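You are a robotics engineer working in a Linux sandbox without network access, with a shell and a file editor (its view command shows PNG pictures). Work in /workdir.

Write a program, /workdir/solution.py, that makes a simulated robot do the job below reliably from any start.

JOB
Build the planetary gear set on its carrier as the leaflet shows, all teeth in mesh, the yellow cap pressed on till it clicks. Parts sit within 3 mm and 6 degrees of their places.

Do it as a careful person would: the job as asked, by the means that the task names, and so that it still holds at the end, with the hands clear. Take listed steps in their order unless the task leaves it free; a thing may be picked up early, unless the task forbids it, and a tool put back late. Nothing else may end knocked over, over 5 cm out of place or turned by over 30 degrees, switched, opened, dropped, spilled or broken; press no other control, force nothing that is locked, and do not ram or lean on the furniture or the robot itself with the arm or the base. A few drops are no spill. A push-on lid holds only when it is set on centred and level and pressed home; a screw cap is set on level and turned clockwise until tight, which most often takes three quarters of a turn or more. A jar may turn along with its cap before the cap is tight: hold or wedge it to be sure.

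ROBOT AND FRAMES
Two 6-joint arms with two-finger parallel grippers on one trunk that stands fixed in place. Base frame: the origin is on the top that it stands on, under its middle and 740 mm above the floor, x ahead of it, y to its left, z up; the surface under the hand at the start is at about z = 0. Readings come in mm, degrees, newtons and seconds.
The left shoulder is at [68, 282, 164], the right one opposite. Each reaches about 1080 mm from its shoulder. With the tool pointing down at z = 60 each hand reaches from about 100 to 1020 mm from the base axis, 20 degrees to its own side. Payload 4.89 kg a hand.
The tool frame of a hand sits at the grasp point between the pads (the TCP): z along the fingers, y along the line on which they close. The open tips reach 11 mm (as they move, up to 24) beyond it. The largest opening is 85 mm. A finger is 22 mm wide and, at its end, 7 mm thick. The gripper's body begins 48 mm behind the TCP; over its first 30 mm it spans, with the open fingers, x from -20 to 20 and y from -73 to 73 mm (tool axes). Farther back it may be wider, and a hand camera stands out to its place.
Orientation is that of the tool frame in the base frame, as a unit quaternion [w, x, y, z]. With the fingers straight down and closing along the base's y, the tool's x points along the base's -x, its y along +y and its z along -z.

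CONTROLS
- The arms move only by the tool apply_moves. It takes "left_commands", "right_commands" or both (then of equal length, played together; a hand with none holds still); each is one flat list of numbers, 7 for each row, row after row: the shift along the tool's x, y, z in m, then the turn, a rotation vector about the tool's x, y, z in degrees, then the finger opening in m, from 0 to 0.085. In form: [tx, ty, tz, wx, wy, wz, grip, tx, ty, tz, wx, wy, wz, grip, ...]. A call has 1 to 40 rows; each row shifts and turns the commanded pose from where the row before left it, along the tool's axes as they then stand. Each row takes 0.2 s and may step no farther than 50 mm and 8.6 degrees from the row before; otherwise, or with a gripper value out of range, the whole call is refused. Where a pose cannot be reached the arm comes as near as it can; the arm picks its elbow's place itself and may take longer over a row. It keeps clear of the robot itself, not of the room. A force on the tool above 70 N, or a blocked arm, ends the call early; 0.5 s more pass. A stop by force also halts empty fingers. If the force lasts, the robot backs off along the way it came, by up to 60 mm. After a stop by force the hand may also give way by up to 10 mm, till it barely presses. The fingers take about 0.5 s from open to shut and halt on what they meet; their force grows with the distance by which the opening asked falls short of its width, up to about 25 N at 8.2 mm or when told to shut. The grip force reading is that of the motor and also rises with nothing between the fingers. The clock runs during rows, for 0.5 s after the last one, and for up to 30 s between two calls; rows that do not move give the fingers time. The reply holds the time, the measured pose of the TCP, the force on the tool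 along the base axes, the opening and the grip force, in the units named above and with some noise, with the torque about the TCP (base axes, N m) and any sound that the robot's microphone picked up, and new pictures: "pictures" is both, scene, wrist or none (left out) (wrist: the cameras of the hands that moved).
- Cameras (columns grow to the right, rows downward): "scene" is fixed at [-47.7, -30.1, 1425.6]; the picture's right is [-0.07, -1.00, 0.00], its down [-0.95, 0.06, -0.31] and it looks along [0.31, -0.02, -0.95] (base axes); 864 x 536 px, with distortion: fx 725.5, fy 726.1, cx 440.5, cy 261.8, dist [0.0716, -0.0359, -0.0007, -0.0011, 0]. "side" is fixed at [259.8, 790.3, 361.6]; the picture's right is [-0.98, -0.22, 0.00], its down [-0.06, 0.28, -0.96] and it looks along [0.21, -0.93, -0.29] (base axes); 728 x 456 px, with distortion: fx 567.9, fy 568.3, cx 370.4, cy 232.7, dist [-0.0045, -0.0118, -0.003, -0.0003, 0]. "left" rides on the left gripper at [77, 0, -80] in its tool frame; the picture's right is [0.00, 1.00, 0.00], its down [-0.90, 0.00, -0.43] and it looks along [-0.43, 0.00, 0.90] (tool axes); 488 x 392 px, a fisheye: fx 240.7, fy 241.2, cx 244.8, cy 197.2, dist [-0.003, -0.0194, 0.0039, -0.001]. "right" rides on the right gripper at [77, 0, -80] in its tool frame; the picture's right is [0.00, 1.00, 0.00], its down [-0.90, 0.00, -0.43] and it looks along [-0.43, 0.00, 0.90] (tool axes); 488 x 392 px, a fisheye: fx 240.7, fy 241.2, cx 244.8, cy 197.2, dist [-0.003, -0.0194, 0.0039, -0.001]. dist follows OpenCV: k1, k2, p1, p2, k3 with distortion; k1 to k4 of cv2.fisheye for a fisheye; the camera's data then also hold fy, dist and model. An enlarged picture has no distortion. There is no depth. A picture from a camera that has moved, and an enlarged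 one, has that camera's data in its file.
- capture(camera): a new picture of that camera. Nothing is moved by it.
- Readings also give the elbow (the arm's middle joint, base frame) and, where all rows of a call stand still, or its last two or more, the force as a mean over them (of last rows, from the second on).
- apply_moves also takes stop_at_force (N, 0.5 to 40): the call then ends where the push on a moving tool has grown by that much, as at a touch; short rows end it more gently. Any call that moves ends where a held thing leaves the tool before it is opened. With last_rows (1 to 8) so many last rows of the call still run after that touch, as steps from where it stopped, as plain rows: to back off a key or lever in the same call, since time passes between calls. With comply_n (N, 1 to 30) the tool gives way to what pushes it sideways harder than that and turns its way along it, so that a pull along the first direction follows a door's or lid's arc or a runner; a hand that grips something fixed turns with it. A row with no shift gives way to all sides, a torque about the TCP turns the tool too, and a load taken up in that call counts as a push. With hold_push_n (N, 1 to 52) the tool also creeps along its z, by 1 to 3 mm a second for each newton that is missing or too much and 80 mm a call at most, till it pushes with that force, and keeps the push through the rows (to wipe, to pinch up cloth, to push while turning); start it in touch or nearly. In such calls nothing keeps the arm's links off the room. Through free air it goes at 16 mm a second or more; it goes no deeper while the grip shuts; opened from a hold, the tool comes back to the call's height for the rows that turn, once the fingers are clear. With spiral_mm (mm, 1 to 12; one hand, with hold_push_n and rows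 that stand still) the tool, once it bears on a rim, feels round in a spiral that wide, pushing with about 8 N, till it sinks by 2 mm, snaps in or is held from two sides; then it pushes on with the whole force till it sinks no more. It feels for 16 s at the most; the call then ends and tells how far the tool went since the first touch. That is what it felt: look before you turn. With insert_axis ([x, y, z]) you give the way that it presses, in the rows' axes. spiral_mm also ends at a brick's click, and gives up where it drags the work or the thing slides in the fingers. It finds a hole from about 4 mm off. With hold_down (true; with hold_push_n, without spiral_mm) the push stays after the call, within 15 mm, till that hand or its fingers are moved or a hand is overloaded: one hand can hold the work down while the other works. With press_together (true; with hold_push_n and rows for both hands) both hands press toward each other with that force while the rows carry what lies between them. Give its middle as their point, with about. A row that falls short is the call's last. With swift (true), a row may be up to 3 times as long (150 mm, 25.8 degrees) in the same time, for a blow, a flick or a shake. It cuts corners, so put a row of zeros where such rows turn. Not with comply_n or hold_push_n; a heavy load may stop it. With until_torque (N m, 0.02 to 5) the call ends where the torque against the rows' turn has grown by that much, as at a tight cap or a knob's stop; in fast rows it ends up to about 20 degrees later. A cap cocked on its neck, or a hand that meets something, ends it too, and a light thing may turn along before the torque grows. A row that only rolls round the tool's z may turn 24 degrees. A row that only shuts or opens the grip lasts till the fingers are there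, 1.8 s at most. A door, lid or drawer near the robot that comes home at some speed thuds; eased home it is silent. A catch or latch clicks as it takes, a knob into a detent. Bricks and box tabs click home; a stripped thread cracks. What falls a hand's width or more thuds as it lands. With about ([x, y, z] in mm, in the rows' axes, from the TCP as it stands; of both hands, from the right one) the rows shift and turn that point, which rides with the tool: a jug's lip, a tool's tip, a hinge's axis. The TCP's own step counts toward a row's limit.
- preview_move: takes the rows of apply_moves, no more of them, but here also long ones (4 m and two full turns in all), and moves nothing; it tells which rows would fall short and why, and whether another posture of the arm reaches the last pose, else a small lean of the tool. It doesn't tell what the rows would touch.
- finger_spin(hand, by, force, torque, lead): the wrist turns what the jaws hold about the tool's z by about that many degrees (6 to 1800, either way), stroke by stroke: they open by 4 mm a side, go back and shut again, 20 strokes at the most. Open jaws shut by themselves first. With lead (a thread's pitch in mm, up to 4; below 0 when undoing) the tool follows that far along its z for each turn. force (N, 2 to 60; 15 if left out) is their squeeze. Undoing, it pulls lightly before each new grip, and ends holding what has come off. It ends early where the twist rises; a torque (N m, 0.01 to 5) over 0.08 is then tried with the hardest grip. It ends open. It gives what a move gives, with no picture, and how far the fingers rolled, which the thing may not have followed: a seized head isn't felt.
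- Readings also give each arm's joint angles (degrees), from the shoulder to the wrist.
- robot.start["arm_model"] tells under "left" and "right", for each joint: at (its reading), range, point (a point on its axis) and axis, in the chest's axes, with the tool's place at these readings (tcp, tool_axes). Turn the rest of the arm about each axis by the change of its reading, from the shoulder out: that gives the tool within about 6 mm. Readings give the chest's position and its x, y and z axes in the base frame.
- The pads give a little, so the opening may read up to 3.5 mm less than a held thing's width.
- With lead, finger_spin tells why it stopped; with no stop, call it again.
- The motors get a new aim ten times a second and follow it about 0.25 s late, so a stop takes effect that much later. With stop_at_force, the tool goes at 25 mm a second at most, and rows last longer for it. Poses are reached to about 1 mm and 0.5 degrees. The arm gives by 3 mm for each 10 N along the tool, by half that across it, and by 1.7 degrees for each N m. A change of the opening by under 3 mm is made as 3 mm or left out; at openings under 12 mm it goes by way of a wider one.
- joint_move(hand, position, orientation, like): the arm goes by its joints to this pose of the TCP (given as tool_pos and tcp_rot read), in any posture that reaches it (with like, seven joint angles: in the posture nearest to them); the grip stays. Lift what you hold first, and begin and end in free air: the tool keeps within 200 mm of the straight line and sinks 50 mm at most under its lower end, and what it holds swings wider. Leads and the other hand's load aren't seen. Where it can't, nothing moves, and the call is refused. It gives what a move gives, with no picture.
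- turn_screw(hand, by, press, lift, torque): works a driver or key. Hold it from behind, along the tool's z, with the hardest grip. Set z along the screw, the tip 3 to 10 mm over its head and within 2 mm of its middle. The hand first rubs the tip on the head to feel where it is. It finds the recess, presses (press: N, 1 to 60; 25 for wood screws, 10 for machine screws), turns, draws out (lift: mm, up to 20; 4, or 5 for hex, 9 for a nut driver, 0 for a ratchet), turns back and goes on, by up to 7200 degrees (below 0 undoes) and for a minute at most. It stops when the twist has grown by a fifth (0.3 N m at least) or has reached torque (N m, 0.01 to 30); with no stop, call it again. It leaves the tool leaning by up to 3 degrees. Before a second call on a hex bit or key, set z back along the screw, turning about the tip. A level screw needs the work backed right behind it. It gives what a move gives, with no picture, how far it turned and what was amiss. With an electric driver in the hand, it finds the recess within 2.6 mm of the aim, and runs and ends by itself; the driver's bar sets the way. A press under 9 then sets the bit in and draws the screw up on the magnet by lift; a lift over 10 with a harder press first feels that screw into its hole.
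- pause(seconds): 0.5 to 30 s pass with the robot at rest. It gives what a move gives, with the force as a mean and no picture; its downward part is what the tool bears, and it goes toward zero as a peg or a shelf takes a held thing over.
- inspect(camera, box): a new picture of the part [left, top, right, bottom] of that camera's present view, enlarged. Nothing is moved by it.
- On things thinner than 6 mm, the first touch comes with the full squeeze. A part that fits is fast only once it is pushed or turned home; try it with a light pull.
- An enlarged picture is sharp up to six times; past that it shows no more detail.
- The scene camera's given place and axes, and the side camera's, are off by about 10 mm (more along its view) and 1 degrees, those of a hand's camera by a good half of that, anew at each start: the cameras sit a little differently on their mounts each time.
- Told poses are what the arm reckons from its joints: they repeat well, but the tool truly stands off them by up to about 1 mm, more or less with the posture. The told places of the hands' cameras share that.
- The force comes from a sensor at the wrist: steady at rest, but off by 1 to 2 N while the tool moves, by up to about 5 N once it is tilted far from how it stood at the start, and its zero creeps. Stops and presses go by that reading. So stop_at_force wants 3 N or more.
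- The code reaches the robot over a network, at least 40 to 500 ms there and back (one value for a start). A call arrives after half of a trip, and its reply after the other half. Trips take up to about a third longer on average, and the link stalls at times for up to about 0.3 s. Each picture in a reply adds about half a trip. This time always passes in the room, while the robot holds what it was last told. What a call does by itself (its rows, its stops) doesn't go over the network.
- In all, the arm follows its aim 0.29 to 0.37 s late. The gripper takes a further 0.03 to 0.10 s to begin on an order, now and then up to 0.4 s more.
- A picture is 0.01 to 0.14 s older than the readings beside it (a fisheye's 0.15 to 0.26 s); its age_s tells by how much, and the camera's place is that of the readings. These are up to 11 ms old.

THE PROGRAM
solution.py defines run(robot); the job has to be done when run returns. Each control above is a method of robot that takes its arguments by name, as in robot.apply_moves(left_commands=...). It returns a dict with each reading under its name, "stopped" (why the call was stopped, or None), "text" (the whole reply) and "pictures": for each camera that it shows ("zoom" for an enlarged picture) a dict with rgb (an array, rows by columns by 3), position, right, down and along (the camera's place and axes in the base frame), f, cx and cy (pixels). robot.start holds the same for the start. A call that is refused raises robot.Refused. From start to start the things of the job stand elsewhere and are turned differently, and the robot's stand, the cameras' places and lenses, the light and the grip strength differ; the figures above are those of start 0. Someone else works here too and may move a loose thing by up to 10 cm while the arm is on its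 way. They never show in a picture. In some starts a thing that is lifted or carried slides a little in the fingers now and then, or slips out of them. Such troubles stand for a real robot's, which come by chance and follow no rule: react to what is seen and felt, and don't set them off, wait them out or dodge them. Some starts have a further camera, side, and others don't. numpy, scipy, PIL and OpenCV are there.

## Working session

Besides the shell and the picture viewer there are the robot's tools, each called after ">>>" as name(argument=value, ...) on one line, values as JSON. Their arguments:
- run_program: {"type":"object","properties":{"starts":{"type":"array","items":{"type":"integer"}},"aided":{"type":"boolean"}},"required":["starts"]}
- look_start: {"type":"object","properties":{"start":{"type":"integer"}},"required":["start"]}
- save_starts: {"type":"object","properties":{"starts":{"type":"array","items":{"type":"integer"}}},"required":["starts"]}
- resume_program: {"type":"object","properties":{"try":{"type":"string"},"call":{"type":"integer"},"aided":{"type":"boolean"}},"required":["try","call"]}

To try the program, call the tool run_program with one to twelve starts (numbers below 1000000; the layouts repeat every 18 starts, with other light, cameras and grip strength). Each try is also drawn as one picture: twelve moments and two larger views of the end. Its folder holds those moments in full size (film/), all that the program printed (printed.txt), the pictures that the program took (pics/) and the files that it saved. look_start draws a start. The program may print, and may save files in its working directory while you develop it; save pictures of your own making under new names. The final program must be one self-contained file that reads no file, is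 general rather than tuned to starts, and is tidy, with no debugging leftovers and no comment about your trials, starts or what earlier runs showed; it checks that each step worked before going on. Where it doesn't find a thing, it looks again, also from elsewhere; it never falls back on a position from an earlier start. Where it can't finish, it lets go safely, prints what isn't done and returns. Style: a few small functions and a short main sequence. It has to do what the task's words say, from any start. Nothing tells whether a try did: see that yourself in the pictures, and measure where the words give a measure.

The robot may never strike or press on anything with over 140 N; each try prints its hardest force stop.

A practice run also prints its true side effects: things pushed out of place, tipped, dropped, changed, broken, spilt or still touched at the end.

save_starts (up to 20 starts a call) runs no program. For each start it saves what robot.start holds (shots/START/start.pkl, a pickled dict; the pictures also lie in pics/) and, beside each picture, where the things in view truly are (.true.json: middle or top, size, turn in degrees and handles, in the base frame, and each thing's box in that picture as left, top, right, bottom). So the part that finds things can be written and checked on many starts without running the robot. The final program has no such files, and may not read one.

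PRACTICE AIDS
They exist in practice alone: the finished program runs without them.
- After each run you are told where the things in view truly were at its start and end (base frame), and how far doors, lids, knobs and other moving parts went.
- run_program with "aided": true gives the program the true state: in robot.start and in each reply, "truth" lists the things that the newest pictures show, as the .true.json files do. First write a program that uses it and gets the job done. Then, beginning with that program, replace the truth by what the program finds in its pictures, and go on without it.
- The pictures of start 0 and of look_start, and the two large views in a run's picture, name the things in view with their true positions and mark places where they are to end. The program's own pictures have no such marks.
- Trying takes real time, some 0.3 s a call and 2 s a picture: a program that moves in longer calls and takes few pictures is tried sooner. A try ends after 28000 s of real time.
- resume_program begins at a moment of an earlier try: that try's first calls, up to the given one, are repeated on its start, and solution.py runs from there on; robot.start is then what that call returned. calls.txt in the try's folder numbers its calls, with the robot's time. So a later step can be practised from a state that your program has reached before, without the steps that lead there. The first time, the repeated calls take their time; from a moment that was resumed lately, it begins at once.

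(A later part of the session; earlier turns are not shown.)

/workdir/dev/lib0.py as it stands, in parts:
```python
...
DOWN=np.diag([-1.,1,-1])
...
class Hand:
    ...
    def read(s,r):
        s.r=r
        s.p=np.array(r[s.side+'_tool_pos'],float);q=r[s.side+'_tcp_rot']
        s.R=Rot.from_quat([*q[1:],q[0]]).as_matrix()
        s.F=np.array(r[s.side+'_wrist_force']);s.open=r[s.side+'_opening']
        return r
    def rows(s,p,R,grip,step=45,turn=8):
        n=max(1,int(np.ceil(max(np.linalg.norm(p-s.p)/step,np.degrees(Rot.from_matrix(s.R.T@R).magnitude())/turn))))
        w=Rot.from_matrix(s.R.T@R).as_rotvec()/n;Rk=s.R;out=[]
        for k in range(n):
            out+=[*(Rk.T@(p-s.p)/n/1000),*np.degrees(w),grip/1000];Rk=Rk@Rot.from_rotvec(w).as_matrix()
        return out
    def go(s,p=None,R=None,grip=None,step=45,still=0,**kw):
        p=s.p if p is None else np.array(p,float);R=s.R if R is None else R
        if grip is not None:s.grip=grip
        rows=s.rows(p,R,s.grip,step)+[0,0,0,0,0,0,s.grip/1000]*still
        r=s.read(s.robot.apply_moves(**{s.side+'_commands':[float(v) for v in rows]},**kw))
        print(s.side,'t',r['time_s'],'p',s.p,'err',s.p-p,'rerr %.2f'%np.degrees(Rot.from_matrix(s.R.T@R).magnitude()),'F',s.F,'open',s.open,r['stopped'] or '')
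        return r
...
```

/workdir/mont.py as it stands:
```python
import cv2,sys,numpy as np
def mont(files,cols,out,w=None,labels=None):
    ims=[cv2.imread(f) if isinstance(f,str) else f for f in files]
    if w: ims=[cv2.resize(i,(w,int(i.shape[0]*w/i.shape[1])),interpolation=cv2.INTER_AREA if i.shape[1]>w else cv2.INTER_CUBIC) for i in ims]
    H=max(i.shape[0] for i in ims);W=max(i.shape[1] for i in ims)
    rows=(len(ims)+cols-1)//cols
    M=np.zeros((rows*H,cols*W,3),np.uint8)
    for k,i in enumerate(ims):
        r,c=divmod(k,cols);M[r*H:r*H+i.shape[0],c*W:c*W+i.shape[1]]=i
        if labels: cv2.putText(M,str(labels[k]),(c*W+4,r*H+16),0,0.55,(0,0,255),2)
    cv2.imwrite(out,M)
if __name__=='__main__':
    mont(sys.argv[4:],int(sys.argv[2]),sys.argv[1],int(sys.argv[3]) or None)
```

View /workdir/v/a.png

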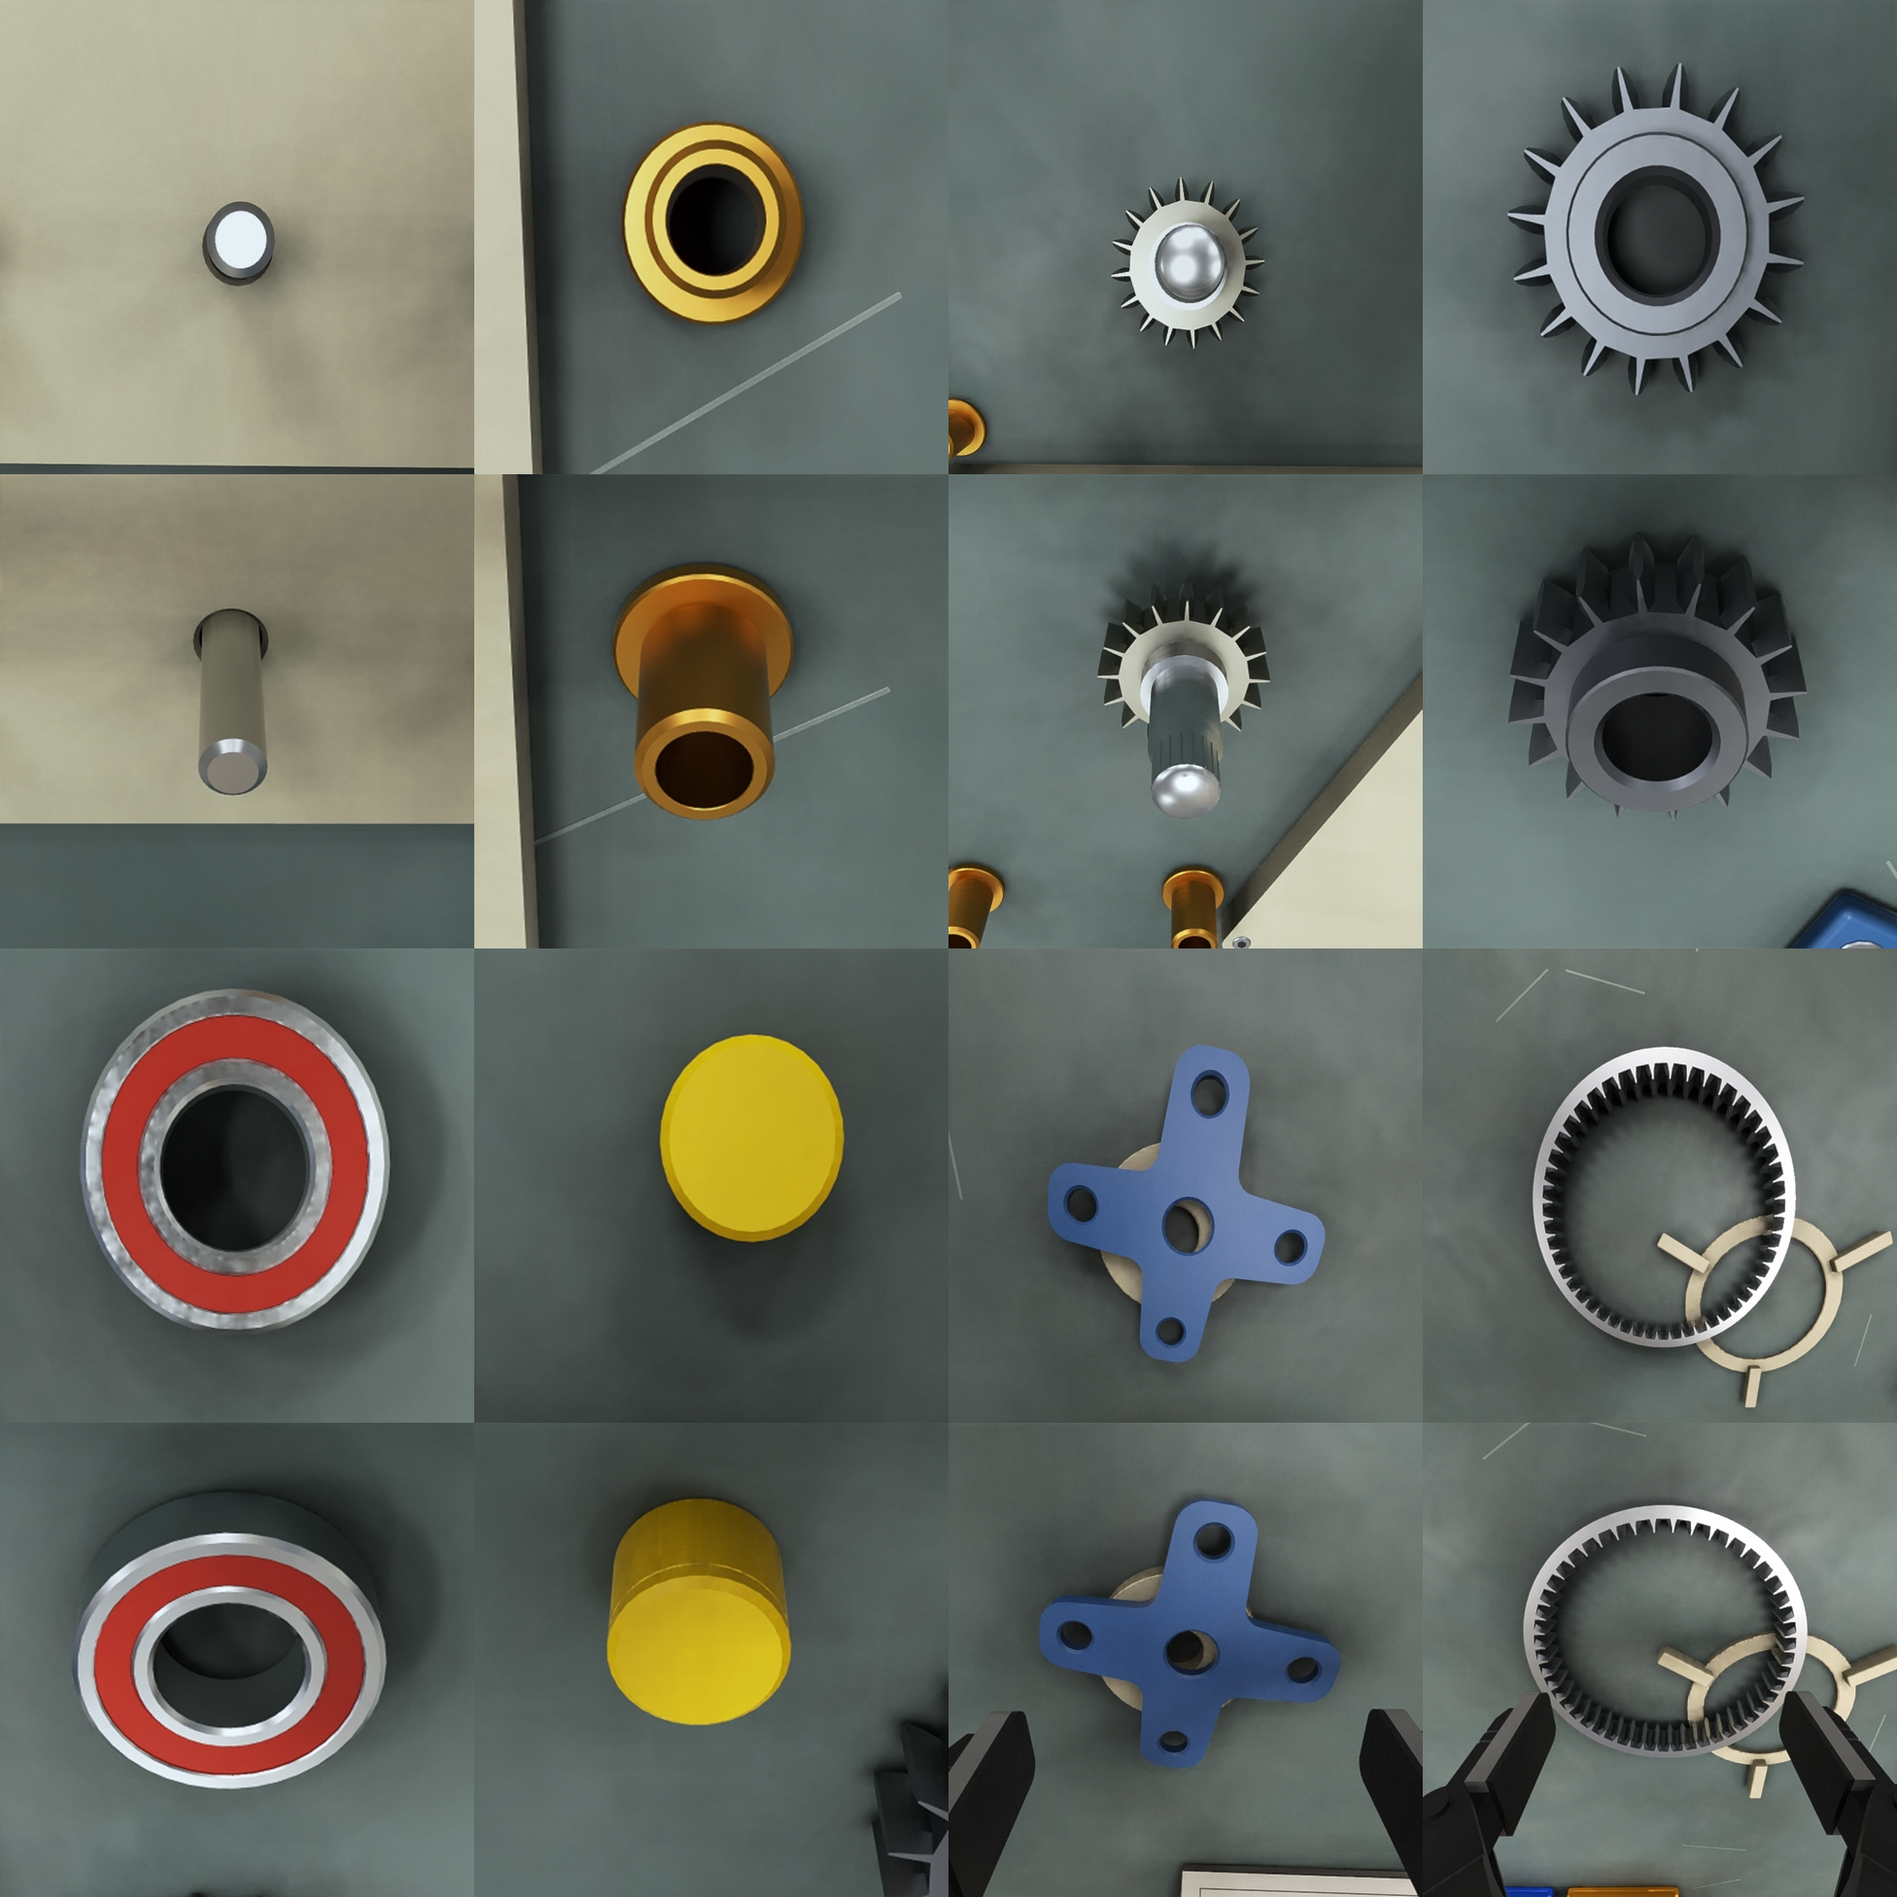

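View /workdir/v/b.png

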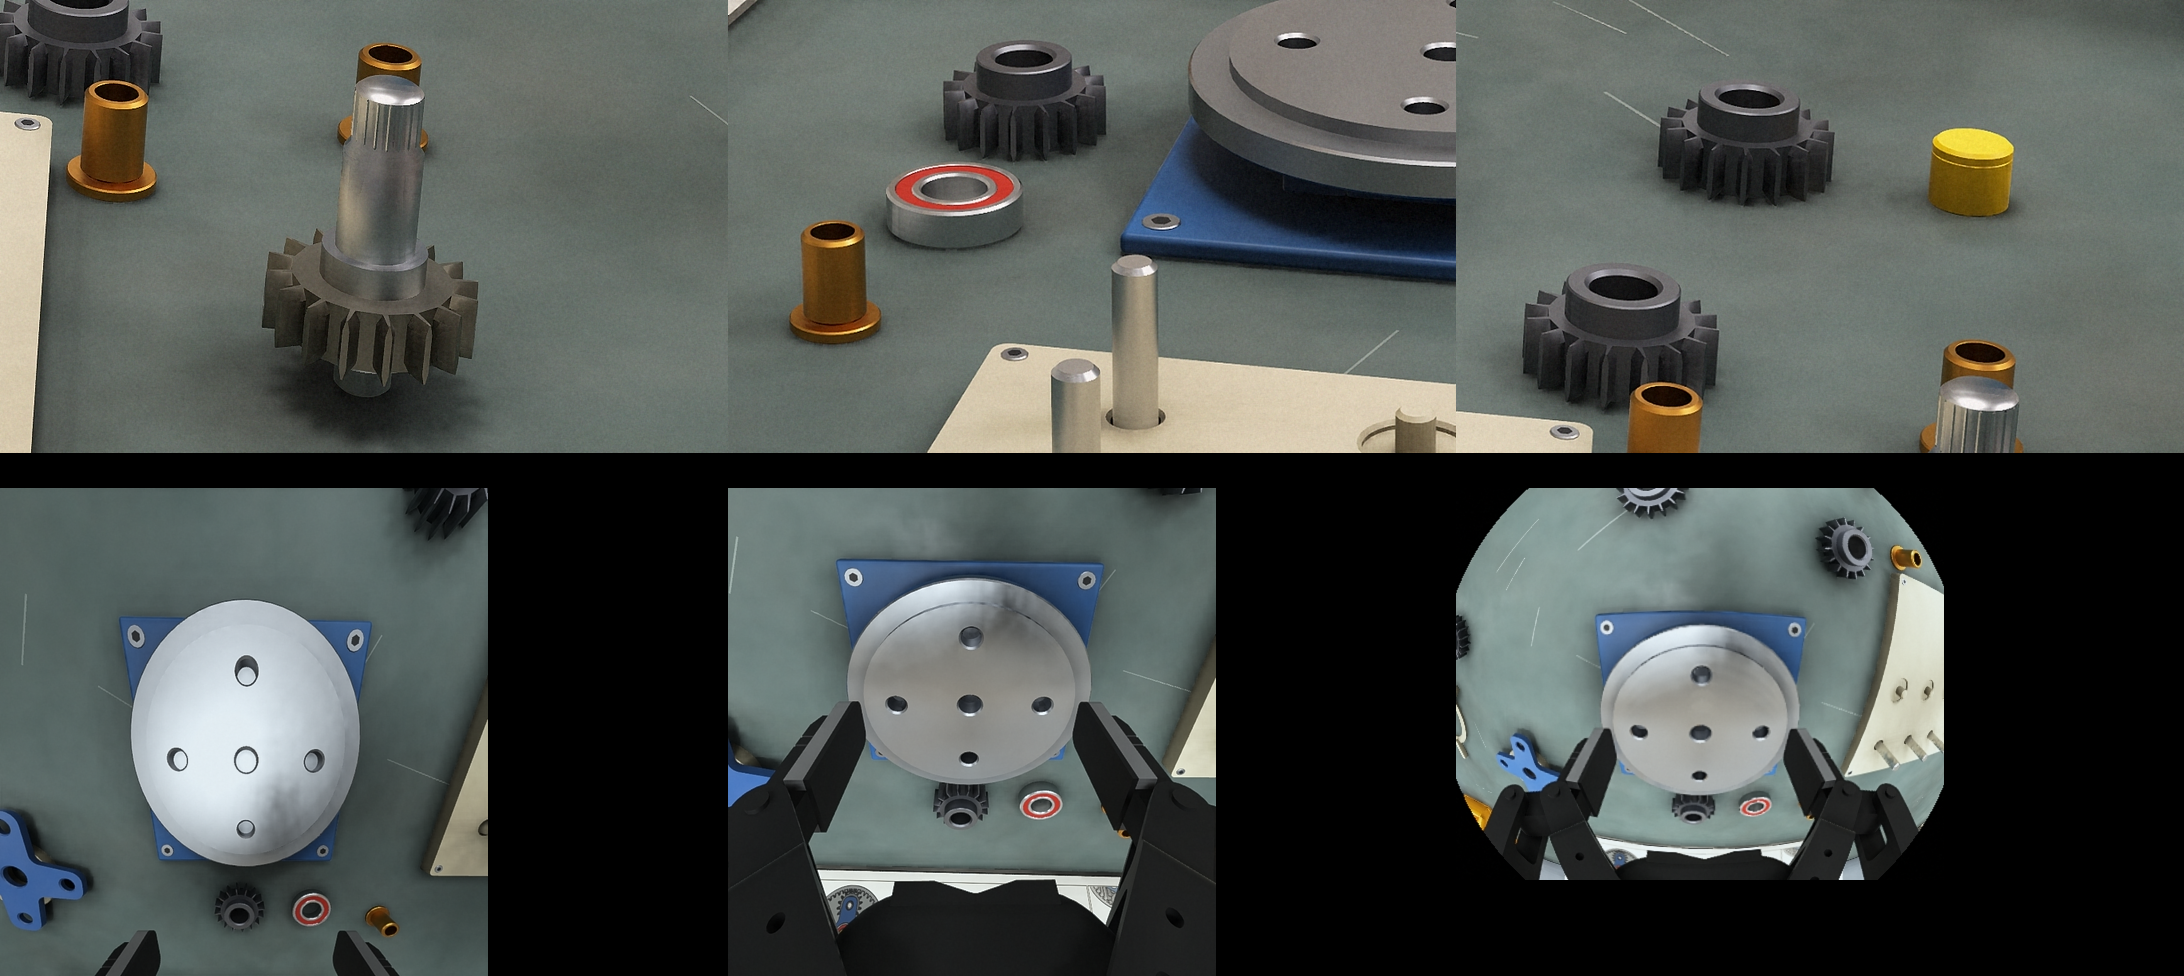

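View /workdir/v/c.png

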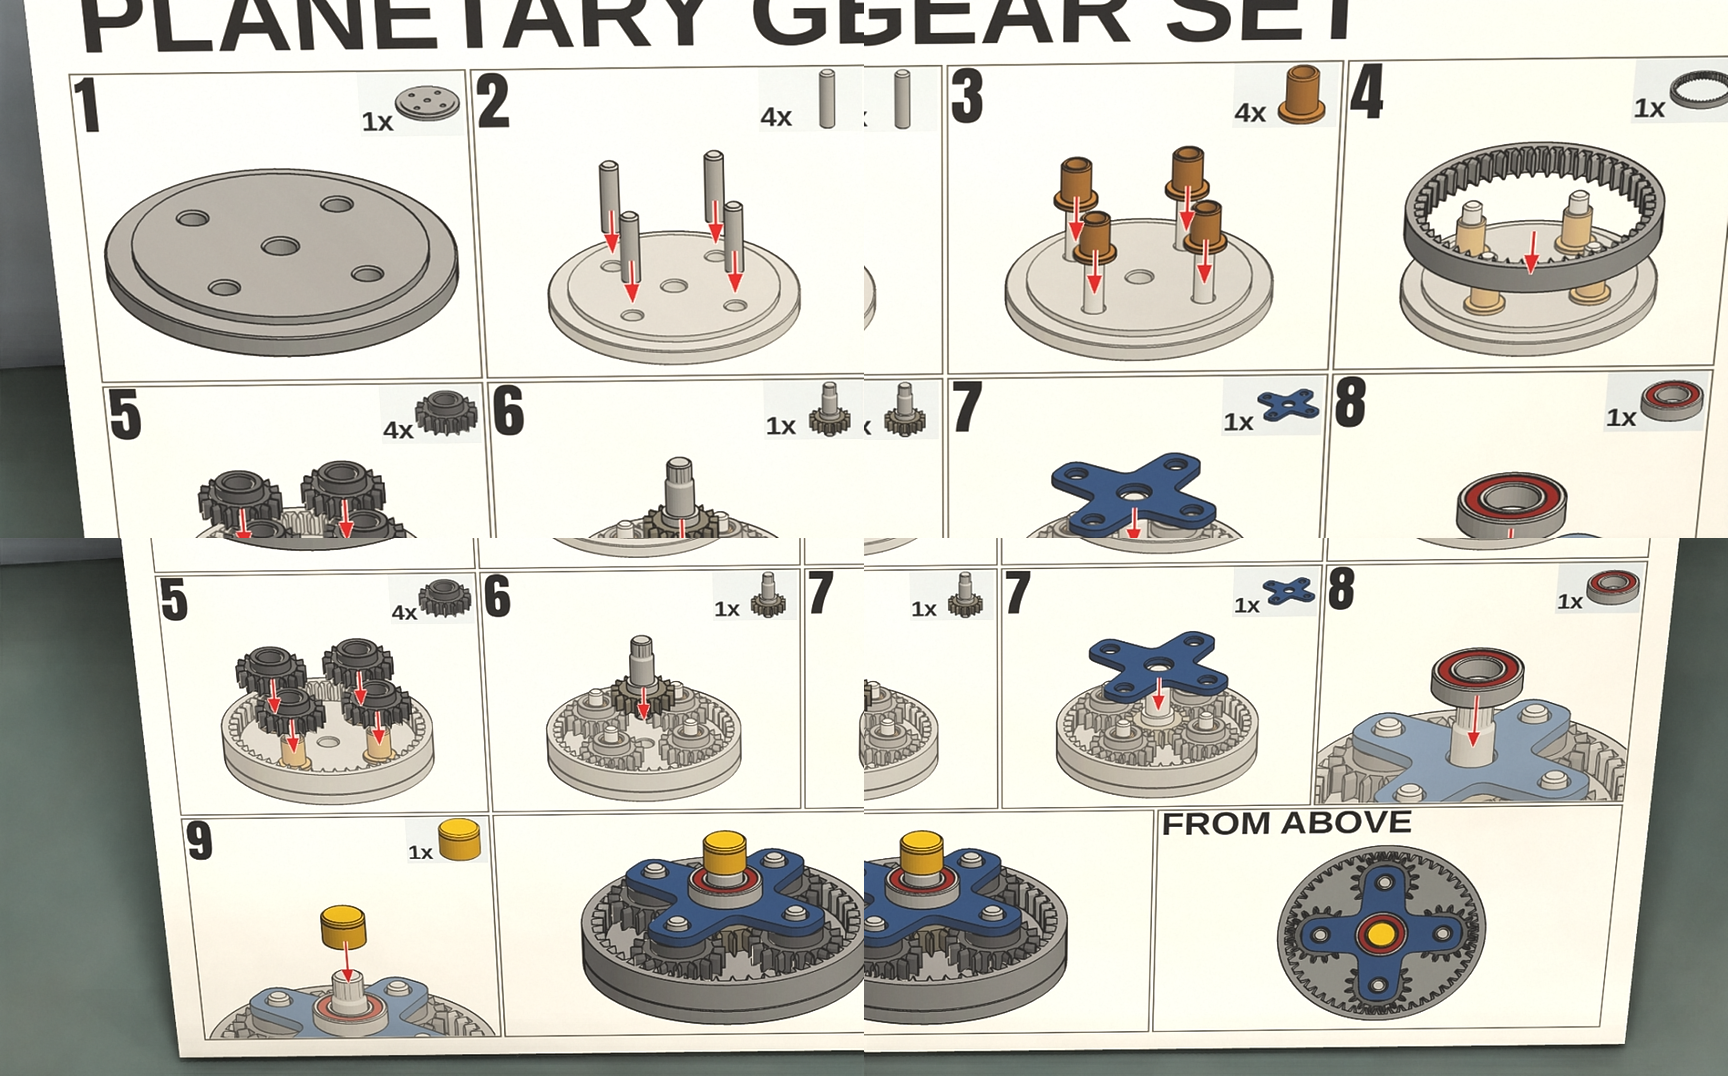

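```bash
cd /workdir; cat > dev/e2.py <<'EOF'
def run(robot):
    L=Hand(robot,'left');Rr=Hand(robot,'right')
    Rr.go([380,-400,300],DOWN)
    P=np.array([560,250,80.])
    L.go(P,DOWN)
    def raw(rows,**kw):
        p0=L.p.copy();R0=L.R.copy()
        r=L.read(robot.apply_moves(left_commands=rows,**kw));print('  raw',len(rows)//7,np.array(rows[:3])*1000,'d',R0.T@(L.p-p0),'p',L.p,r['left_tcp_rot'],r['time_s'],r['stopped'],L.F)
    def pause(t):
        r=L.read(robot.pause(seconds=t));print('  pause p',L.p,r['left_tcp_rot'],L.F)
    pause(.5);pause(1)
    g=.085
    for k in range(3): raw([0,0,0,0,0,0,g])
    for d in (.2,.2,.2,.5,.5,-.5,-.5,1,1,-1,-1,2,-2,5,-5,10,-10):
        raw([d/1000,0,0,0,0,0,g])
    for d in (.3,.3,-.3,1,-1,5,-5,20,-20):
        raw([0,0,d/1000,0,0,0,g])
    print('iterate')
    for k in range(5): L.go(P,DOWN)
    print('slow')
    for k in range(3):
        L.go(P+[0,0,-30],DOWN,step=2); L.go(P,DOWN,step=2)
    print('still')
    for k in range(2):
        L.go(P+[0,0,-30],DOWN,still=5); L.go(P,DOWN,still=5)
    print('touch')
    for g in (85,70,55,45,35,25,20,15,10,5,0):
        L.go([560,250,34],DOWN,grip=g,still=3)
        r=L.go([560,250,5],DOWN,step=1,stop_at_force=4)
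        if g==85: print(r['text'])
        pause(.5)
        L.go([560,250,34],DOWN)
    L.go([560,250,150],DOWN,grip=85)
EOF
cat dev/lib0.py dev/e2.py > solution.py
```

```text
(no output)
```

>>> run_program(starts=[0], aided=true)

```text
start 0: the program ran to its end; ended at 163 s after 93 calls; force stops 0; side effects: none; picture: runs/004_start0/film.png
truly, at the start (base frame, mm): planet pin middle [427.0, 246.0, 26.0], turned -90.0 degrees; flanged bush middle [403.0, 299.0, 12.0], turned 151.0 degrees; planet gear middle [501.0, -105.0, 11.0], turned 164.0 degrees; planet pin middle [427.0, 192.0, 26.0], turned -90.0 degrees; flanged bush middle [514.0, 27.0, 12.0], turned -74.0 degrees; planet gear middle [228.0, -132.0, 11.0], turned -2.0 degrees; planet pin middle [427.0, 138.0, 26.0], turned -90.0 degrees; flanged bush middle [181.0, 25.0, 12.0], turned 95.0 degrees; planet gear middle [313.0, -348.0, 11.0], turned -140.0 degrees; planet pin middle [427.0, 84.0, 26.0], turned -90.0 degrees; flanged bush middle [248.0, 62.0, 12.0], turned -112.0 degrees; planet gear middle [258.0, -1.0, 11.0], turned -165.0 degrees; ring gear middle [366.0, -514.0, 11.0], turned -146.0 degrees; sun gear middle [193.0, 148.0, 36.0], turned 118.0 degrees; carrier plate middle [468.0, -284.0, 13.0], turned -100.0 degrees; ball bearing middle [503.0, -40.0, 5.0], turned 11.0 degrees
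truly, at the end (base frame, mm): planet pin middle [427.0, 246.0, 26.0], turned -90.0 degrees; flanged bush middle [403.0, 299.0, 12.0], turned 151.0 degrees; planet gear middle [501.0, -105.0, 11.0], turned 164.0 degrees; planet pin middle [427.0, 192.0, 26.0], turned -90.0 degrees; flanged bush middle [514.0, 27.0, 12.0], turned -74.0 degrees; planet gear middle [228.0, -132.0, 11.0], turned -2.0 degrees; planet pin middle [427.0, 138.0, 26.0], turned -90.0 degrees; flanged bush middle [181.0, 25.0, 12.0], turned 95.0 degrees; planet gear middle [313.0, -348.0, 11.0], turned -140.0 degrees; planet pin middle [427.0, 84.0, 26.0], turned -90.0 degrees; flanged bush middle [248.0, 62.0, 12.0], turned -112.0 degrees; planet gear middle [258.0, -1.0, 11.0], turned -165.0 degrees; ring gear middle [366.0, -514.0, 11.0], turned -146.0 degrees; sun gear middle [193.0, 148.0, 36.0], turned 118.0 degrees; carrier plate middle [468.0, -284.0, 13.0], turned -100.0 degrees; ball bearing middle [503.0, -40.0, 5.0], turned 11.0 degrees
0.4  0.1  1.4] open 20.4 stopped in row 13 (left hand): the force on the tool changed by as much as was asked; the commanded pose now lies on the row's line, as far along as the tool got
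  pause p [560.2 249.2  23.8] [0.0, 0.0, 1.0, 0.0] [-0.3  0.1  0.9]
left t 132.3 p [560.1 250.6  33.8] err [ 0.1  0.6 -0.2] rerr 0.00 F [-0.1  0.   0.1] open 20.4 
left t 134.0 p [560.1 249.6  34.1] err [ 0.1 -0.4  0.1] rerr 0.00 F [-0.1  0.2 -0.3] open 15.6 
left t 137.4 p [560.2 249.5  23.9] err [ 0.2 -0.5 18.9] rerr 0.00 F [ 0.3 -0.2  1.2] open 15.6 stopped in row 14 (left hand): the force on the tool changed by as much as was asked; the commanded pose now lies on the row's line, as far along as the tool got
  pause p [560.2 249.5  23.9] [0.0, 0.0, 1.0, 0.0] [ 0.4 -0.1  0.2]
left t 139.7 p [559.6 250.8  34.1] err [-0.4  0.8  0.1] rerr 0.00 F [-0.6  0.1  0. ] open 15.6 
left t 141.5 p [559.4 249.3  34.1] err [-0.6 -0.7  0.1] rerr 0.11 F [-0.2  0.1 -0.3] open 10.4 
left t 144.9 p [560.4 249.3  23.9] err [ 0.4 -0.7 18.9] rerr 0.11 F [0.3 0.5 0.9] open 10.4 stopped in row 13 (left hand): the force on the tool changed by as much as was asked; the commanded pose now lies on the row's line, as far along as the tool got
  pause p [560.4 249.3  23.9] [0.0, 0.0, 1.0, 0.0] [-0.3  0.4  0.7]
left t 147.1 p [559.3 250.5  34.3] err [-0.7  0.5  0.3] rerr 0.16 F [ 0.1  0.4 -0.3] open 10.4 
left t 148.8 p [560.3 250.5  34.4] err [0.3 0.5 0.4] rerr 0.11 F [0.  0.1 0. ] open 4.8 
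left t 152.0 p [560.5 249.7  24.1] err [ 0.5 -0.3 19.1] rerr 0.11 F [-0.3  0.   1.2] open 4.8 stopped in row 13 (left hand): the force on the tool changed by as much as was asked; the commanded pose now lies on the row's line, as far along as the tool got
  pause p [560.5 249.7  24.1] [-0.001, 0.0, 1.0, 0.0] [-0.1  0.2  0.9]
left t 154.3 p [559.8 249.6  33.7] err [-0.2 -0.4 -0.3] rerr 0.47 F [-0.2  0.2 -0.2] open 4.8 
left t 155.9 p [560.  250.2  34.2] err [0.  0.2 0.2] rerr 0.16 F [-0.8  0.2 -0.5] open 0.0 
left t 159.2 p [560.2 250.3  23.6] err [ 0.2  0.3 18.6] rerr 0.00 F [-0.2  0.2  1. ] open 0.0 stopped in row 13 (left hand): the force on the tool changed by as much as was asked; the commanded pose now lies on the row's line, as far along as the tool got
  pause p [560.2 250.3  23.6] [0.0, 0.0, 1.0, 0.0] [-0.6  0.2  0.8]
left t 161.5 p [559.9 250.2  33.8] err [-0.1  0.2 -0.2] rerr 0.11 F [-0.3  0.  -0.2] open 0.0 
left t 163.0 p [560.1 249.5 150.4] err [ 0.1 -0.5  0.4] rerr 0.26 F [-0.8  0.3  0.1] open 85.2
```

```bash
cd /workdir; cat $(ls -d runs/* | tail -1)/printed.txt | cut -c1-200
```

```text
right t 1.8 p [ 380.  -399.5  299.5] err [ 0.   0.5 -0.5] rerr 0.34 F [ 0.3 -0.1  0.4] open 85.2 
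left t 4.0 p [559.9 249.3  80.5] err [-0.1 -0.7  0.5] rerr 0.11 F [-0.3  0.4  0.3] open 85.2 
  pause p [560.  249.6  80.8] [0.0, 0.0, 1.0, 0.0] [-0.2  0.7  0. ]
  pause p [560.  249.6  80.8] [0.0, 0.0, 1.0, 0.0] [-0.1  0.6  0.2]
  raw 1 [0 0 0] d [0. 0. 0.] p [560.  249.6  80.8] [0.0, 0.0, 1.0, 0.0] 7.9 None [0.1 0.6 0.1]
  raw 1 [0 0 0] d [0. 0. 0.] p [560.  249.6  80.8] [0.0, 0.0, 1.0, 0.0] 9.0 None [-0.2  0.4  0.4]
  raw 1 [0 0 0] d [0. 0. 0.] p [560.  249.6  80.8] [0.0, 0.0, 1.0, 0.0] 10.1 None [-0.4  0.6  0.4]
  raw 1 [0.2 0.  0. ] d [0. 0. 0.] p [560.  249.6  80.8] [0.0, 0.0, 1.0, 0.0] 11.1 None [0.  0.7 0.1]
  raw 1 [0.2 0.  0. ] d [0. 0. 0.] p [560.  249.6  80.8] [0.0, 0.0, 1.0, 0.0] 12.2 None [0.  0.3 0.3]
  raw 1 [0.2 0.  0. ] d [0. 0. 0.] p [560.  249.6  80.8] [0.0, 0.0, 1.0, 0.0] 13.2 None [-0.3  0.4  0.4]
  raw 1 [0.5 0.  0. ] d [1.1 0.1 0.1] p [558.9 249.7  80.7] [0.0, 0.0, 1.0, 0.0] 14.3 None [0.  0.4 0.6]
  raw 1 [0.5 0.  0. ] d [0. 0. 0.] p [558.9 249.7  80.7] [0.0, 0.0, 1.0, 0.0] 15.4 None [-0.3  0.3  0.4]
  raw 1 [-0.5  0.   0. ] d [0. 0. 0.] p [558.9 249.7  80.7] [0.0, 0.0, 1.0, 0.0] 16.4 None [0.  0.5 0.7]
  raw 1 [-0.5  0.   0. ] d [0. 0. 0.] p [558.9 249.7  80.7] [0.0, 0.0, 1.0, 0.0] 17.5 None [0.  0.2 0.2]
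  raw 1 [1. 0. 0.] d [0. 0. 0.] p [558.9 249.7  80.7] [0.0, 0.0, 1.0, 0.0] 18.5 None [-0.1  0.7  0.7]
  raw 1 [1. 0. 0.] d [1.1 0.3 0.1] p [557.8 250.   80.6] [0.0, 0.0, 1.0, 0.0] 19.7 None [-0.6  0.2  0.3]
  raw 1 [-1.  0.  0.] d [0. 0. 0.] p [557.8 250.   80.6] [0.0, 0.0, 1.0, 0.0] 20.8 None [-0.5  0.2  0.4]
  raw 1 [-1.  0.  0.] d [-1.8 -0.2  0. ] p [559.6 249.8  80.6] [0.0, 0.0, 1.0, 0.0] 21.8 None [-0.4  0.2  0.3]
  raw 1 [2. 0. 0.] d [1.9 0.2 0.1] p [557.7 250.   80.5] [0.0, 0.0, 1.0, 0.0] 22.9 None [ 0.2 -0.2  0.3]
  raw 1 [-2.  0.  0.] d [-2.  -0.5 -0.2] p [559.7 249.5  80.7] [0.0, 0.0, 1.0, 0.0] 23.9 None [-0.2  0.1  0.3]
  raw 1 [5. 0. 0.] d [5.  0.5 0.2] p [554.7 250.   80.5] [0.0, 0.0, 1.0, 0.0] 25.0 None [0.2 0.1 0.6]
  raw 1 [-5.  0.  0.] d [-4.9 -0.3  0.1] p [559.6 249.7  80.4] [-0.001, 0.0, 1.0, 0.0] 26.0 None [-0.3  0.3  0.2]
  raw 1 [10.  0.  0.] d [9.8  0.4  0.02] p [549.8 250.1  80.4] [0.0, 0.0, 1.0, 0.0] 27.1 None [-0.1 -0.2  0.6]
  raw 1 [-10.   0.   0.] d [-9.2 -0.4  0. ] p [559.  249.7  80.4] [-0.001, 0.0, 1.0, 0.0] 28.2 None [-0.5 -0.1  0.3]
  raw 1 [0.  0.  0.3] d [ 0.  -0.1  0. ] p [559.  249.6  80.4] [0.0, 0.0, 1.0, 0.0] 29.2 None [-0.6 -0.4  0.2]
  raw 1 [0.  0.  0.3] d [-0.3 -0.1  0.8] p [559.3 249.5  79.6] [0.0, 0.0, 1.0, 0.0] 30.3 None [-0.7 -0.2  0.7]
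  raw 1 [ 0.   0.  -0.3] d [ 0.2  0.1 -0.9] p [559.1 249.6  80.5] [0.0, 0.0, 1.0, 0.0] 31.3 None [-0.7 -0.3  0.2]
  raw 1 [0. 0. 1.] d [-0.1 -0.2  1.3] p [559.2 249.4  79.2] [0.0, 0.0, 1.0, 0.0] 32.4 None [-0.9 -0.5  0.6]
  raw 1 [ 0.  0. -1.] d [ 0.1  0.3 -1.1] p [559.1 249.7  80.3] [0.0, 0.0, 1.0, 0.0] 33.5 None [-0.6 -0.1  0.1]
  raw 1 [0. 0. 5.] d [-0.1 -0.3  4.8] p [559.2 249.4  75.5] [0.0, 0.0, 1.0, 0.0] 34.5 None [ 0.1 -0.1  0.8]
  raw 1 [ 0.  0. -5.] d [ 0.3  0.1 -4.6] p [558.9 249.5  80.1] [0.0, 0.0, 1.0, 0.0] 35.6 None [-0.1  0.   0.3]
  raw 1 [ 0.  0. 20.] d [-0.1 -0.3 19.8] p [559.  249.2  60.3] [-0.001, 0.0, 1.0, 0.0] 36.6 None [-0.4  0.3  0.7]
  raw 1 [  0.   0. -20.] d [  0.34   0.1  -19.4 ] p [558.7 249.3  79.7] [0.0, 0.0, 1.0, 0.0] 37.7 None [-0.5  0.4 -0.6]
iterate
left t 38.8 p [561.1 250.5  80.8] err [1.1 0.5 0.8] rerr 0.00 F [-0.5  0.2  0. ] open 85.2 
left t 39.8 p [559.7 250.2  79.3] err [-0.3  0.2 -0.7] rerr 0.00 F [-0.4  0.   0.2] open 85.2 
left t 40.9 p [559.7 249.3  80.4] err [-0.3 -0.7  0.4] rerr 0.00 F [-0.3  0.6  0.5] open 85.2 
left t 42.0 p [559.7 250.4  80.4] err [-0.3  0.4  0.4] rerr 0.00 F [-0.1  0.4  0.1] open 85.2 
left t 43.1 p [560.6 250.3  79.3] err [ 0.6  0.3 -0.7] rerr 0.00 F [-0.3  0.5  0.3] open 85.2 
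slow
left t 46.9 p [560.6 250.   49.5] err [ 0.6  0.  -0.5] rerr 0.00 F [-0.3  0.1  0.4] open 85.2 
left t 51.0 p [560.4 249.9  79.9] err [ 0.4 -0.1 -0.1] rerr 0.00 F [-0.7  0.2 -0.4] open 85.2 
left t 54.9 p [560.6 249.9  49.5] err [ 0.6 -0.1 -0.5] rerr 0.11 F [0.  0.2 0.7] open 85.2 
left t 58.9 p [560.5 249.5  80. ] err [ 0.5 -0.5  0. ] rerr 0.00 F [-0.4  0.1 -0.3] open 85.2 
left t 63.0 p [560.3 250.   50.4] err [0.3 0.  0.4] rerr 0.00 F [0.  0.3 0.7] open 85.2 
left t 66.8 p [560.3 250.   79.9] err [ 0.3  0.  -0.1] rerr 0.00 F [ 0.  -0.1 -0.3] open 85.2 
still
left t 68.9 p [560.5 250.   50. ] err [0.5 0.  0. ] rerr 0.00 F [-0.2  0.1  0.6] open 85.2 
left t 71.0 p [559.4 249.8  80.3] err [-0.6 -0.2  0.3] rerr 0.00 F [-0.1  0.1  0.1] open 85.2 
left t 73.1 p [560.2 249.7  49.9] err [ 0.2 -0.3 -0.1] rerr 0.00 F [0.  0.3 0.8] open 85.2 
left t 75.2 p [559.9 250.6  79.7] err [-0.1  0.6 -0.3] rerr 0.00 F [ 0.3  0.4 -0.4] open 85.2 
touch
left t 77.0 p [560.1 250.   33.8] err [ 0.1  0.  -0.2] rerr 0.00 F [0.  0.2 0.8] open 85.2 
left t 82.9 p [560.7 249.6  10.6] err [ 0.7 -0.4  5.6] rerr 0.00 F [-0.1  0.6  1.1] open 85.2 stopped in row 26 (left hand): the force on the tool changed by as much as was asked; the commanded pose n
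time_s: 82.9
left_tool_pos: [560.7, 249.6, 10.6]
left_tcp_rot: [0.0, 0.0, 1.0, 0.0]
left_wrist_force: [-0.1, 0.6, 1.1]
left_moment: [-0.07, -0.01, 0.01]
left_opening: 85.2
left_gripper_force: 0.1
left_joint angles: [4.1, 22.6, 0.0, 118.1, 140.7, 90.0, 4.1]
left_elbow: [222.8, 401.0, 556.1]
right_tool_pos: [380.4, -399.8, 299.6]
right_tcp_rot: [0.001, 0.001, 1.0, 0.0]
right_wrist_force: [0.6, 0.4, 0.0]
right_moment: [-0.05, 0.08, 0.0]
right_opening: 85.2
right_gripper_force: 0.2
right_joint angles: [-21.1, -28.2, 0.0, 117.8, 89.6, 90.0, -21.0]
right_elbow: [-125.2, -341.0, 538.9]
left joints allow a turn about the tool's z of: [180.0, -170.0]
chest position: [0.2, 0.0, 164.2]
chest axes: [[1.0, 0.0, 0.0], [0.0, 1.0, 0.0], [0.0, 0.0, 1.0]]
stopped in row 26 (left hand): the force on the tool changed by as much as was asked; the commanded pose now lies on the row's line, as far along as the tool got
  pause p [560.7 249.6  10.6] [0.0, 0.0, 1.0, 0.0] [-0.6  0.4  1. ]
left t 85.1 p [559.2 250.7  33.6] err [-0.8  0.7 -0.4] rerr 0.00 F [-0.5  0.  -0.2] open 85.2 
left t 86.8 p [560.1 249.6  34.9] err [ 0.1 -0.4  0.9] rerr 0.00 F [-0.3 -0.2  0.1] open 70.5 
left t 91.7 p [560.9 249.3  15.9] err [ 0.9 -0.7 10.9] rerr 0.00 F [-0.2  0.   1.5] open 70.5 stopped in row 21 (left hand): the force on the tool changed by as much as was asked; the commanded pose n
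  pause p [560.9 249.3  15.9] [0.0, 0.0, 1.0, 0.0] [-0.2  0.1  1.1]
left t 93.9 p [559.2 250.6  34.1] err [-0.8  0.6  0.1] rerr 0.00 F [ 0.2 -0.2 -0.1] open 70.5 
left t 95.6 p [560.3 249.7  34.1] err [ 0.3 -0.3  0.1] rerr 0.00 F [-0.2  0.3 -0.2] open 55.2 
left t 99.6 p [560.6 249.6  19.8] err [ 0.6 -0.4 14.8] rerr 0.00 F [-0.4  0.5  0.9] open 55.2 stopped in row 17 (left hand): the force on the tool changed by as much as was asked; the commanded pose n
  pause p [560.6 249.6  19.8] [0.0, 0.0, 1.0, 0.0] [-0.3  0.4  0.6]
left t 101.8 p [559.4 250.5  33.6] err [-0.6  0.5 -0.4] rerr 0.00 F [-0.5  0.2 -0.1] open 55.2 
left t 103.7 p [560.5 250.   34.6] err [0.5 0.  0.6] rerr 0.00 F [-0.5 -0.1  0.2] open 45.2 
left t 107.6 p [560.6 249.6  21.4] err [ 0.6 -0.4 16.4] rerr 0.00 F [0.  0.7 1.3] open 45.2 stopped in row 16 (left hand): the force on the tool changed by as much as was asked; the commanded pose now
  pause p [560.6 249.6  21.4] [0.0, 0.0, 1.0, 0.0] [-0.2  0.6  1. ]
left t 109.8 p [559.3 249.6  33.9] err [-0.7 -0.4 -0.1] rerr 0.00 F [-0.4  0.2  0.1] open 45.2 
left t 111.7 p [560.3 250.5  33.7] err [ 0.3  0.5 -0.3] rerr 0.00 F [-0.2 -0.1 -0.2] open 35.2 
left t 115.2 p [560.7 250.5  22.7] err [ 0.7  0.5 17.7] rerr 0.00 F [0.  0.3 1.3] open 35.2 stopped in row 14 (left hand): the force on the tool changed by as much as was asked; the commanded pose now
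  pause p [560.7 250.5  22.7] [0.0, 0.0, 1.0, 0.0] [-0.3  0.2  0.8]
left t 117.5 p [559.4 250.6  33.9] err [-0.6  0.6 -0.1] rerr 0.00 F [-0.2  0.3  0.1] open 35.6 
left t 119.3 p [560.3 249.3  33.9] err [ 0.3 -0.7 -0.1] rerr 0.00 F [0.2 0.2 0. ] open 25.2 
left t 122.6 p [560.5 249.3  23.6] err [ 0.5 -0.7 18.6] rerr 0.00 F [-0.6  0.1  0.8] open 25.6 stopped in row 13 (left hand): the force on the tool changed by as much as was asked; the commanded pose 
  pause p [560.5 249.3  23.7] [0.0, 0.0, 1.0, 0.0] [-0.2  0.4  0.9]
left t 124.9 p [559.7 250.4  33.6] err [-0.3  0.4 -0.4] rerr 0.00 F [-0.1  0.3 -0.4] open 25.6 
left t 126.8 p [560.4 249.4  33.7] err [ 0.4 -0.6 -0.3] rerr 0.00 F [-0.2  0.2  0. ] open 20.4 
left t 130.0 p [560.2 249.2  23.8] err [ 0.2 -0.8 18.8] rerr 0.00 F [-0.4  0.1  1.4] open 20.4 stopped in row 13 (left hand): the force on the tool changed by as much as was asked; the commanded pose 
  pause p [560.2 249.2  23.8] [0.0, 0.0, 1.0, 0.0] [-0.3  0.1  0.9]
left t 132.3 p [560.1 250.6  33.8] err [ 0.1  0.6 -0.2] rerr 0.00 F [-0.1  0.   0.1] open 20.4 
left t 134.0 p [560.1 249.6  34.1] err [ 0.1 -0.4  0.1] rerr 0.00 F [-0.1  0.2 -0.3] open 15.6 
left t 137.4 p [560.2 249.5  23.9] err [ 0.2 -0.5 18.9] rerr 0.00 F [ 0.3 -0.2  1.2] open 15.6 stopped in row 14 (left hand): the force on the tool changed by as much as was asked; the commanded pose 
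  pause p [560.2 249.5  23.9] [0.0, 0.0, 1.0, 0.0] [ 0.4 -0.1  0.2]
left t 139.7 p [559.6 250.8  34.1] err [-0.4  0.8  0.1] rerr 0.00 F [-0.6  0.1  0. ] open 15.6 
left t 141.5 p [559.4 249.3  34.1] err [-0.6 -0.7  0.1] rerr 0.11 F [-0.2  0.1 -0.3] open 10.4 
left t 144.9 p [560.4 249.3  23.9] err [ 0.4 -0.7 18.9] rerr 0.11 F [0.3 0.5 0.9] open 10.4 stopped in row 13 (left hand): the force on the tool changed by as much as was asked; the commanded pose now
  pause p [560.4 249.3  23.9] [0.0, 0.0, 1.0, 0.0] [-0.3  0.4  0.7]
left t 147.1 p [559.3 250.5  34.3] err [-0.7  0.5  0.3] rerr 0.16 F [ 0.1  0.4 -0.3] open 10.4 
left t 148.8 p [560.3 250.5  34.4] err [0.3 0.5 0.4] rerr 0.11 F [0.  0.1 0. ] open 4.8 
left t 152.0 p [560.5 249.7  24.1] err [ 0.5 -0.3 19.1] rerr 0.11 F [-0.3  0.   1.2] open 4.8 stopped in row 13 (left hand): the force on the tool changed by as much as was asked; the commanded pose n
  pause p [560.5 249.7  24.1] [-0.001, 0.0, 1.0, 0.0] [-0.1  0.2  0.9]
left t 154.3 p [559.8 249.6  33.7] err [-0.2 -0.4 -0.3] rerr 0.47 F [-0.2  0.2 -0.2] open 4.8 
left t 155.9 p [560.  250.2  34.2] err [0.  0.2 0.2] rerr 0.16 F [-0.8  0.2 -0.5] open 0.0 
left t 159.2 p [560.2 250.3  23.6] err [ 0.2  0.3 18.6] rerr 0.00 F [-0.2  0.2  1. ] open 0.0 stopped in row 13 (left hand): the force on the tool changed by as much as was asked; the commanded pose n
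  pause p [560.2 250.3  23.6] [0.0, 0.0, 1.0, 0.0] [-0.6  0.2  0.8]
left t 161.5 p [559.9 250.2  33.8] err [-0.1  0.2 -0.2] rerr 0.11 F [-0.3  0.  -0.2] open 0.0 
left t 163.0 p [560.1 249.5 150.4] err [ 0.1 -0.5  0.4] rerr 0.26 F [-0.8  0.3  0.1] open 85.2 
```

```bash
cd /workdir; python3 - <<'EOF'
import pickle,numpy as np
from mont import *
ims=[]
for s in range(18):
    st=pickle.load(open(f'shots/{s}/start.pkl','rb'));P=st['pictures']
    print(s,P['side']['position'],P['side']['rgb'].shape,P['left']['rgb'].shape,P['left']['f'],P['left'].get('model'),P['left'].get('dist'),P['right']['f'],P['scene'].get('model'), st['left_joint angles'][0],st['right_joint angles'][0])
    if s in(1,4,5,9,13,15): ims.append(P['side']['rgb'][:,:,::-1])
mont(ims,3,'v/a.png',640)
EOF
```

```text
0 [259.8 790.3 361.6] (456, 728, 3) (392, 488, 3) 240.7 fisheye [-0.003  -0.0194  0.0039 -0.001 ] 240.7 radial -3.3 7.0
1 [ 104.5 1020.9  475.3] (456, 728, 3) (392, 488, 3) 240.7 fisheye [-0.003  -0.0194  0.0039 -0.001 ] 240.7 radial -43.7 41.9
2 [182.8 879.2 505.8] (456, 728, 3) (392, 488, 3) 240.7 fisheye [-0.003  -0.0194  0.0039 -0.001 ] 240.7 radial -12.6 24.2
3 [  35.9 -776.9  560.6] (456, 728, 3) (392, 488, 3) 240.7 fisheye [-0.003  -0.0194  0.0039 -0.001 ] 240.7 radial -28.5 39.6
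4 [398.8 938.3 565.3] (456, 728, 3) (392, 488, 3) 240.7 fisheye [-0.003  -0.0194  0.0039 -0.001 ] 240.7 radial -17.6 24.7
5 [234.2 965.4 401.6] (456, 728, 3) (392, 488, 3) 240.7 fisheye [-0.003  -0.0194  0.0039 -0.001 ] 240.7 radial -25.6 35.3
6 [  59.6 -854.6  418. ] (456, 728, 3) (392, 488, 3) 240.7 fisheye [-0.003  -0.0194  0.0039 -0.001 ] 240.7 radial -26.9 25.5
7 [  52.1 -913.7  587.9] (456, 728, 3) (392, 488, 3) 240.7 fisheye [-0.003  -0.0194  0.0039 -0.001 ] 240.7 radial -16.7 30.8
8 [408.  913.8 337.5] (456, 728, 3) (392, 488, 3) 240.7 fisheye [-0.003  -0.0194  0.0039 -0.001 ] 240.7 radial -8.7 19.5
9 [  84.8 -832.3  372.5] (456, 728, 3) (392, 488, 3) 240.7 fisheye [-0.003  -0.0194  0.0039 -0.001 ] 240.7 radial -46.5 33.0
10 [ 502.1 1010.6  332.4] (456, 728, 3) (392, 488, 3) 240.7 fisheye [-0.003  -0.0194  0.0039 -0.001 ] 240.7 radial -31.9 35.4
11 [566.2 913.9 398.6] (456, 728, 3) (392, 488, 3) 240.7 fisheye [-0.003  -0.0194  0.0039 -0.001 ] 240.7 radial -23.4 31.2
12 [ 182.  -930.4  483.6] (456, 728, 3) (392, 488, 3) 240.7 fisheye [-0.003  -0.0194  0.0039 -0.001 ] 240.7 radial -32.2 21.1
13 [  554.8 -1007.1   414.1] (456, 728, 3) (392, 488, 3) 240.7 fisheye [-0.003  -0.0194  0.0039 -0.001 ] 240.7 radial -20.0 25.4
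14 [  50.3 -869.9  465.3] (456, 728, 3) (392, 488, 3) 240.7 fisheye [-0.003  -0.0194  0.0039 -0.001 ] 240.7 radial -25.6 38.6
15 [  32.6 -904.2  568.8] (456, 728, 3) (392, 488, 3) 240.7 fisheye [-0.003  -0.0194  0.0039 -0.001 ] 240.7 radial -23.4 16.7
16 [ 697.  -773.6  326.2] (456, 728, 3) (392, 488, 3) 240.7 fisheye [-0.003  -0.0194  0.0039 -0.001 ] 240.7 radial -36.1 32.9
17 [214.6 820.2 537.2] (456, 728, 3) (392, 488, 3) 240.7 fisheye [-0.003  -0.0194  0.0039 -0.001 ] 240.7 radial -8.2 10.9
```

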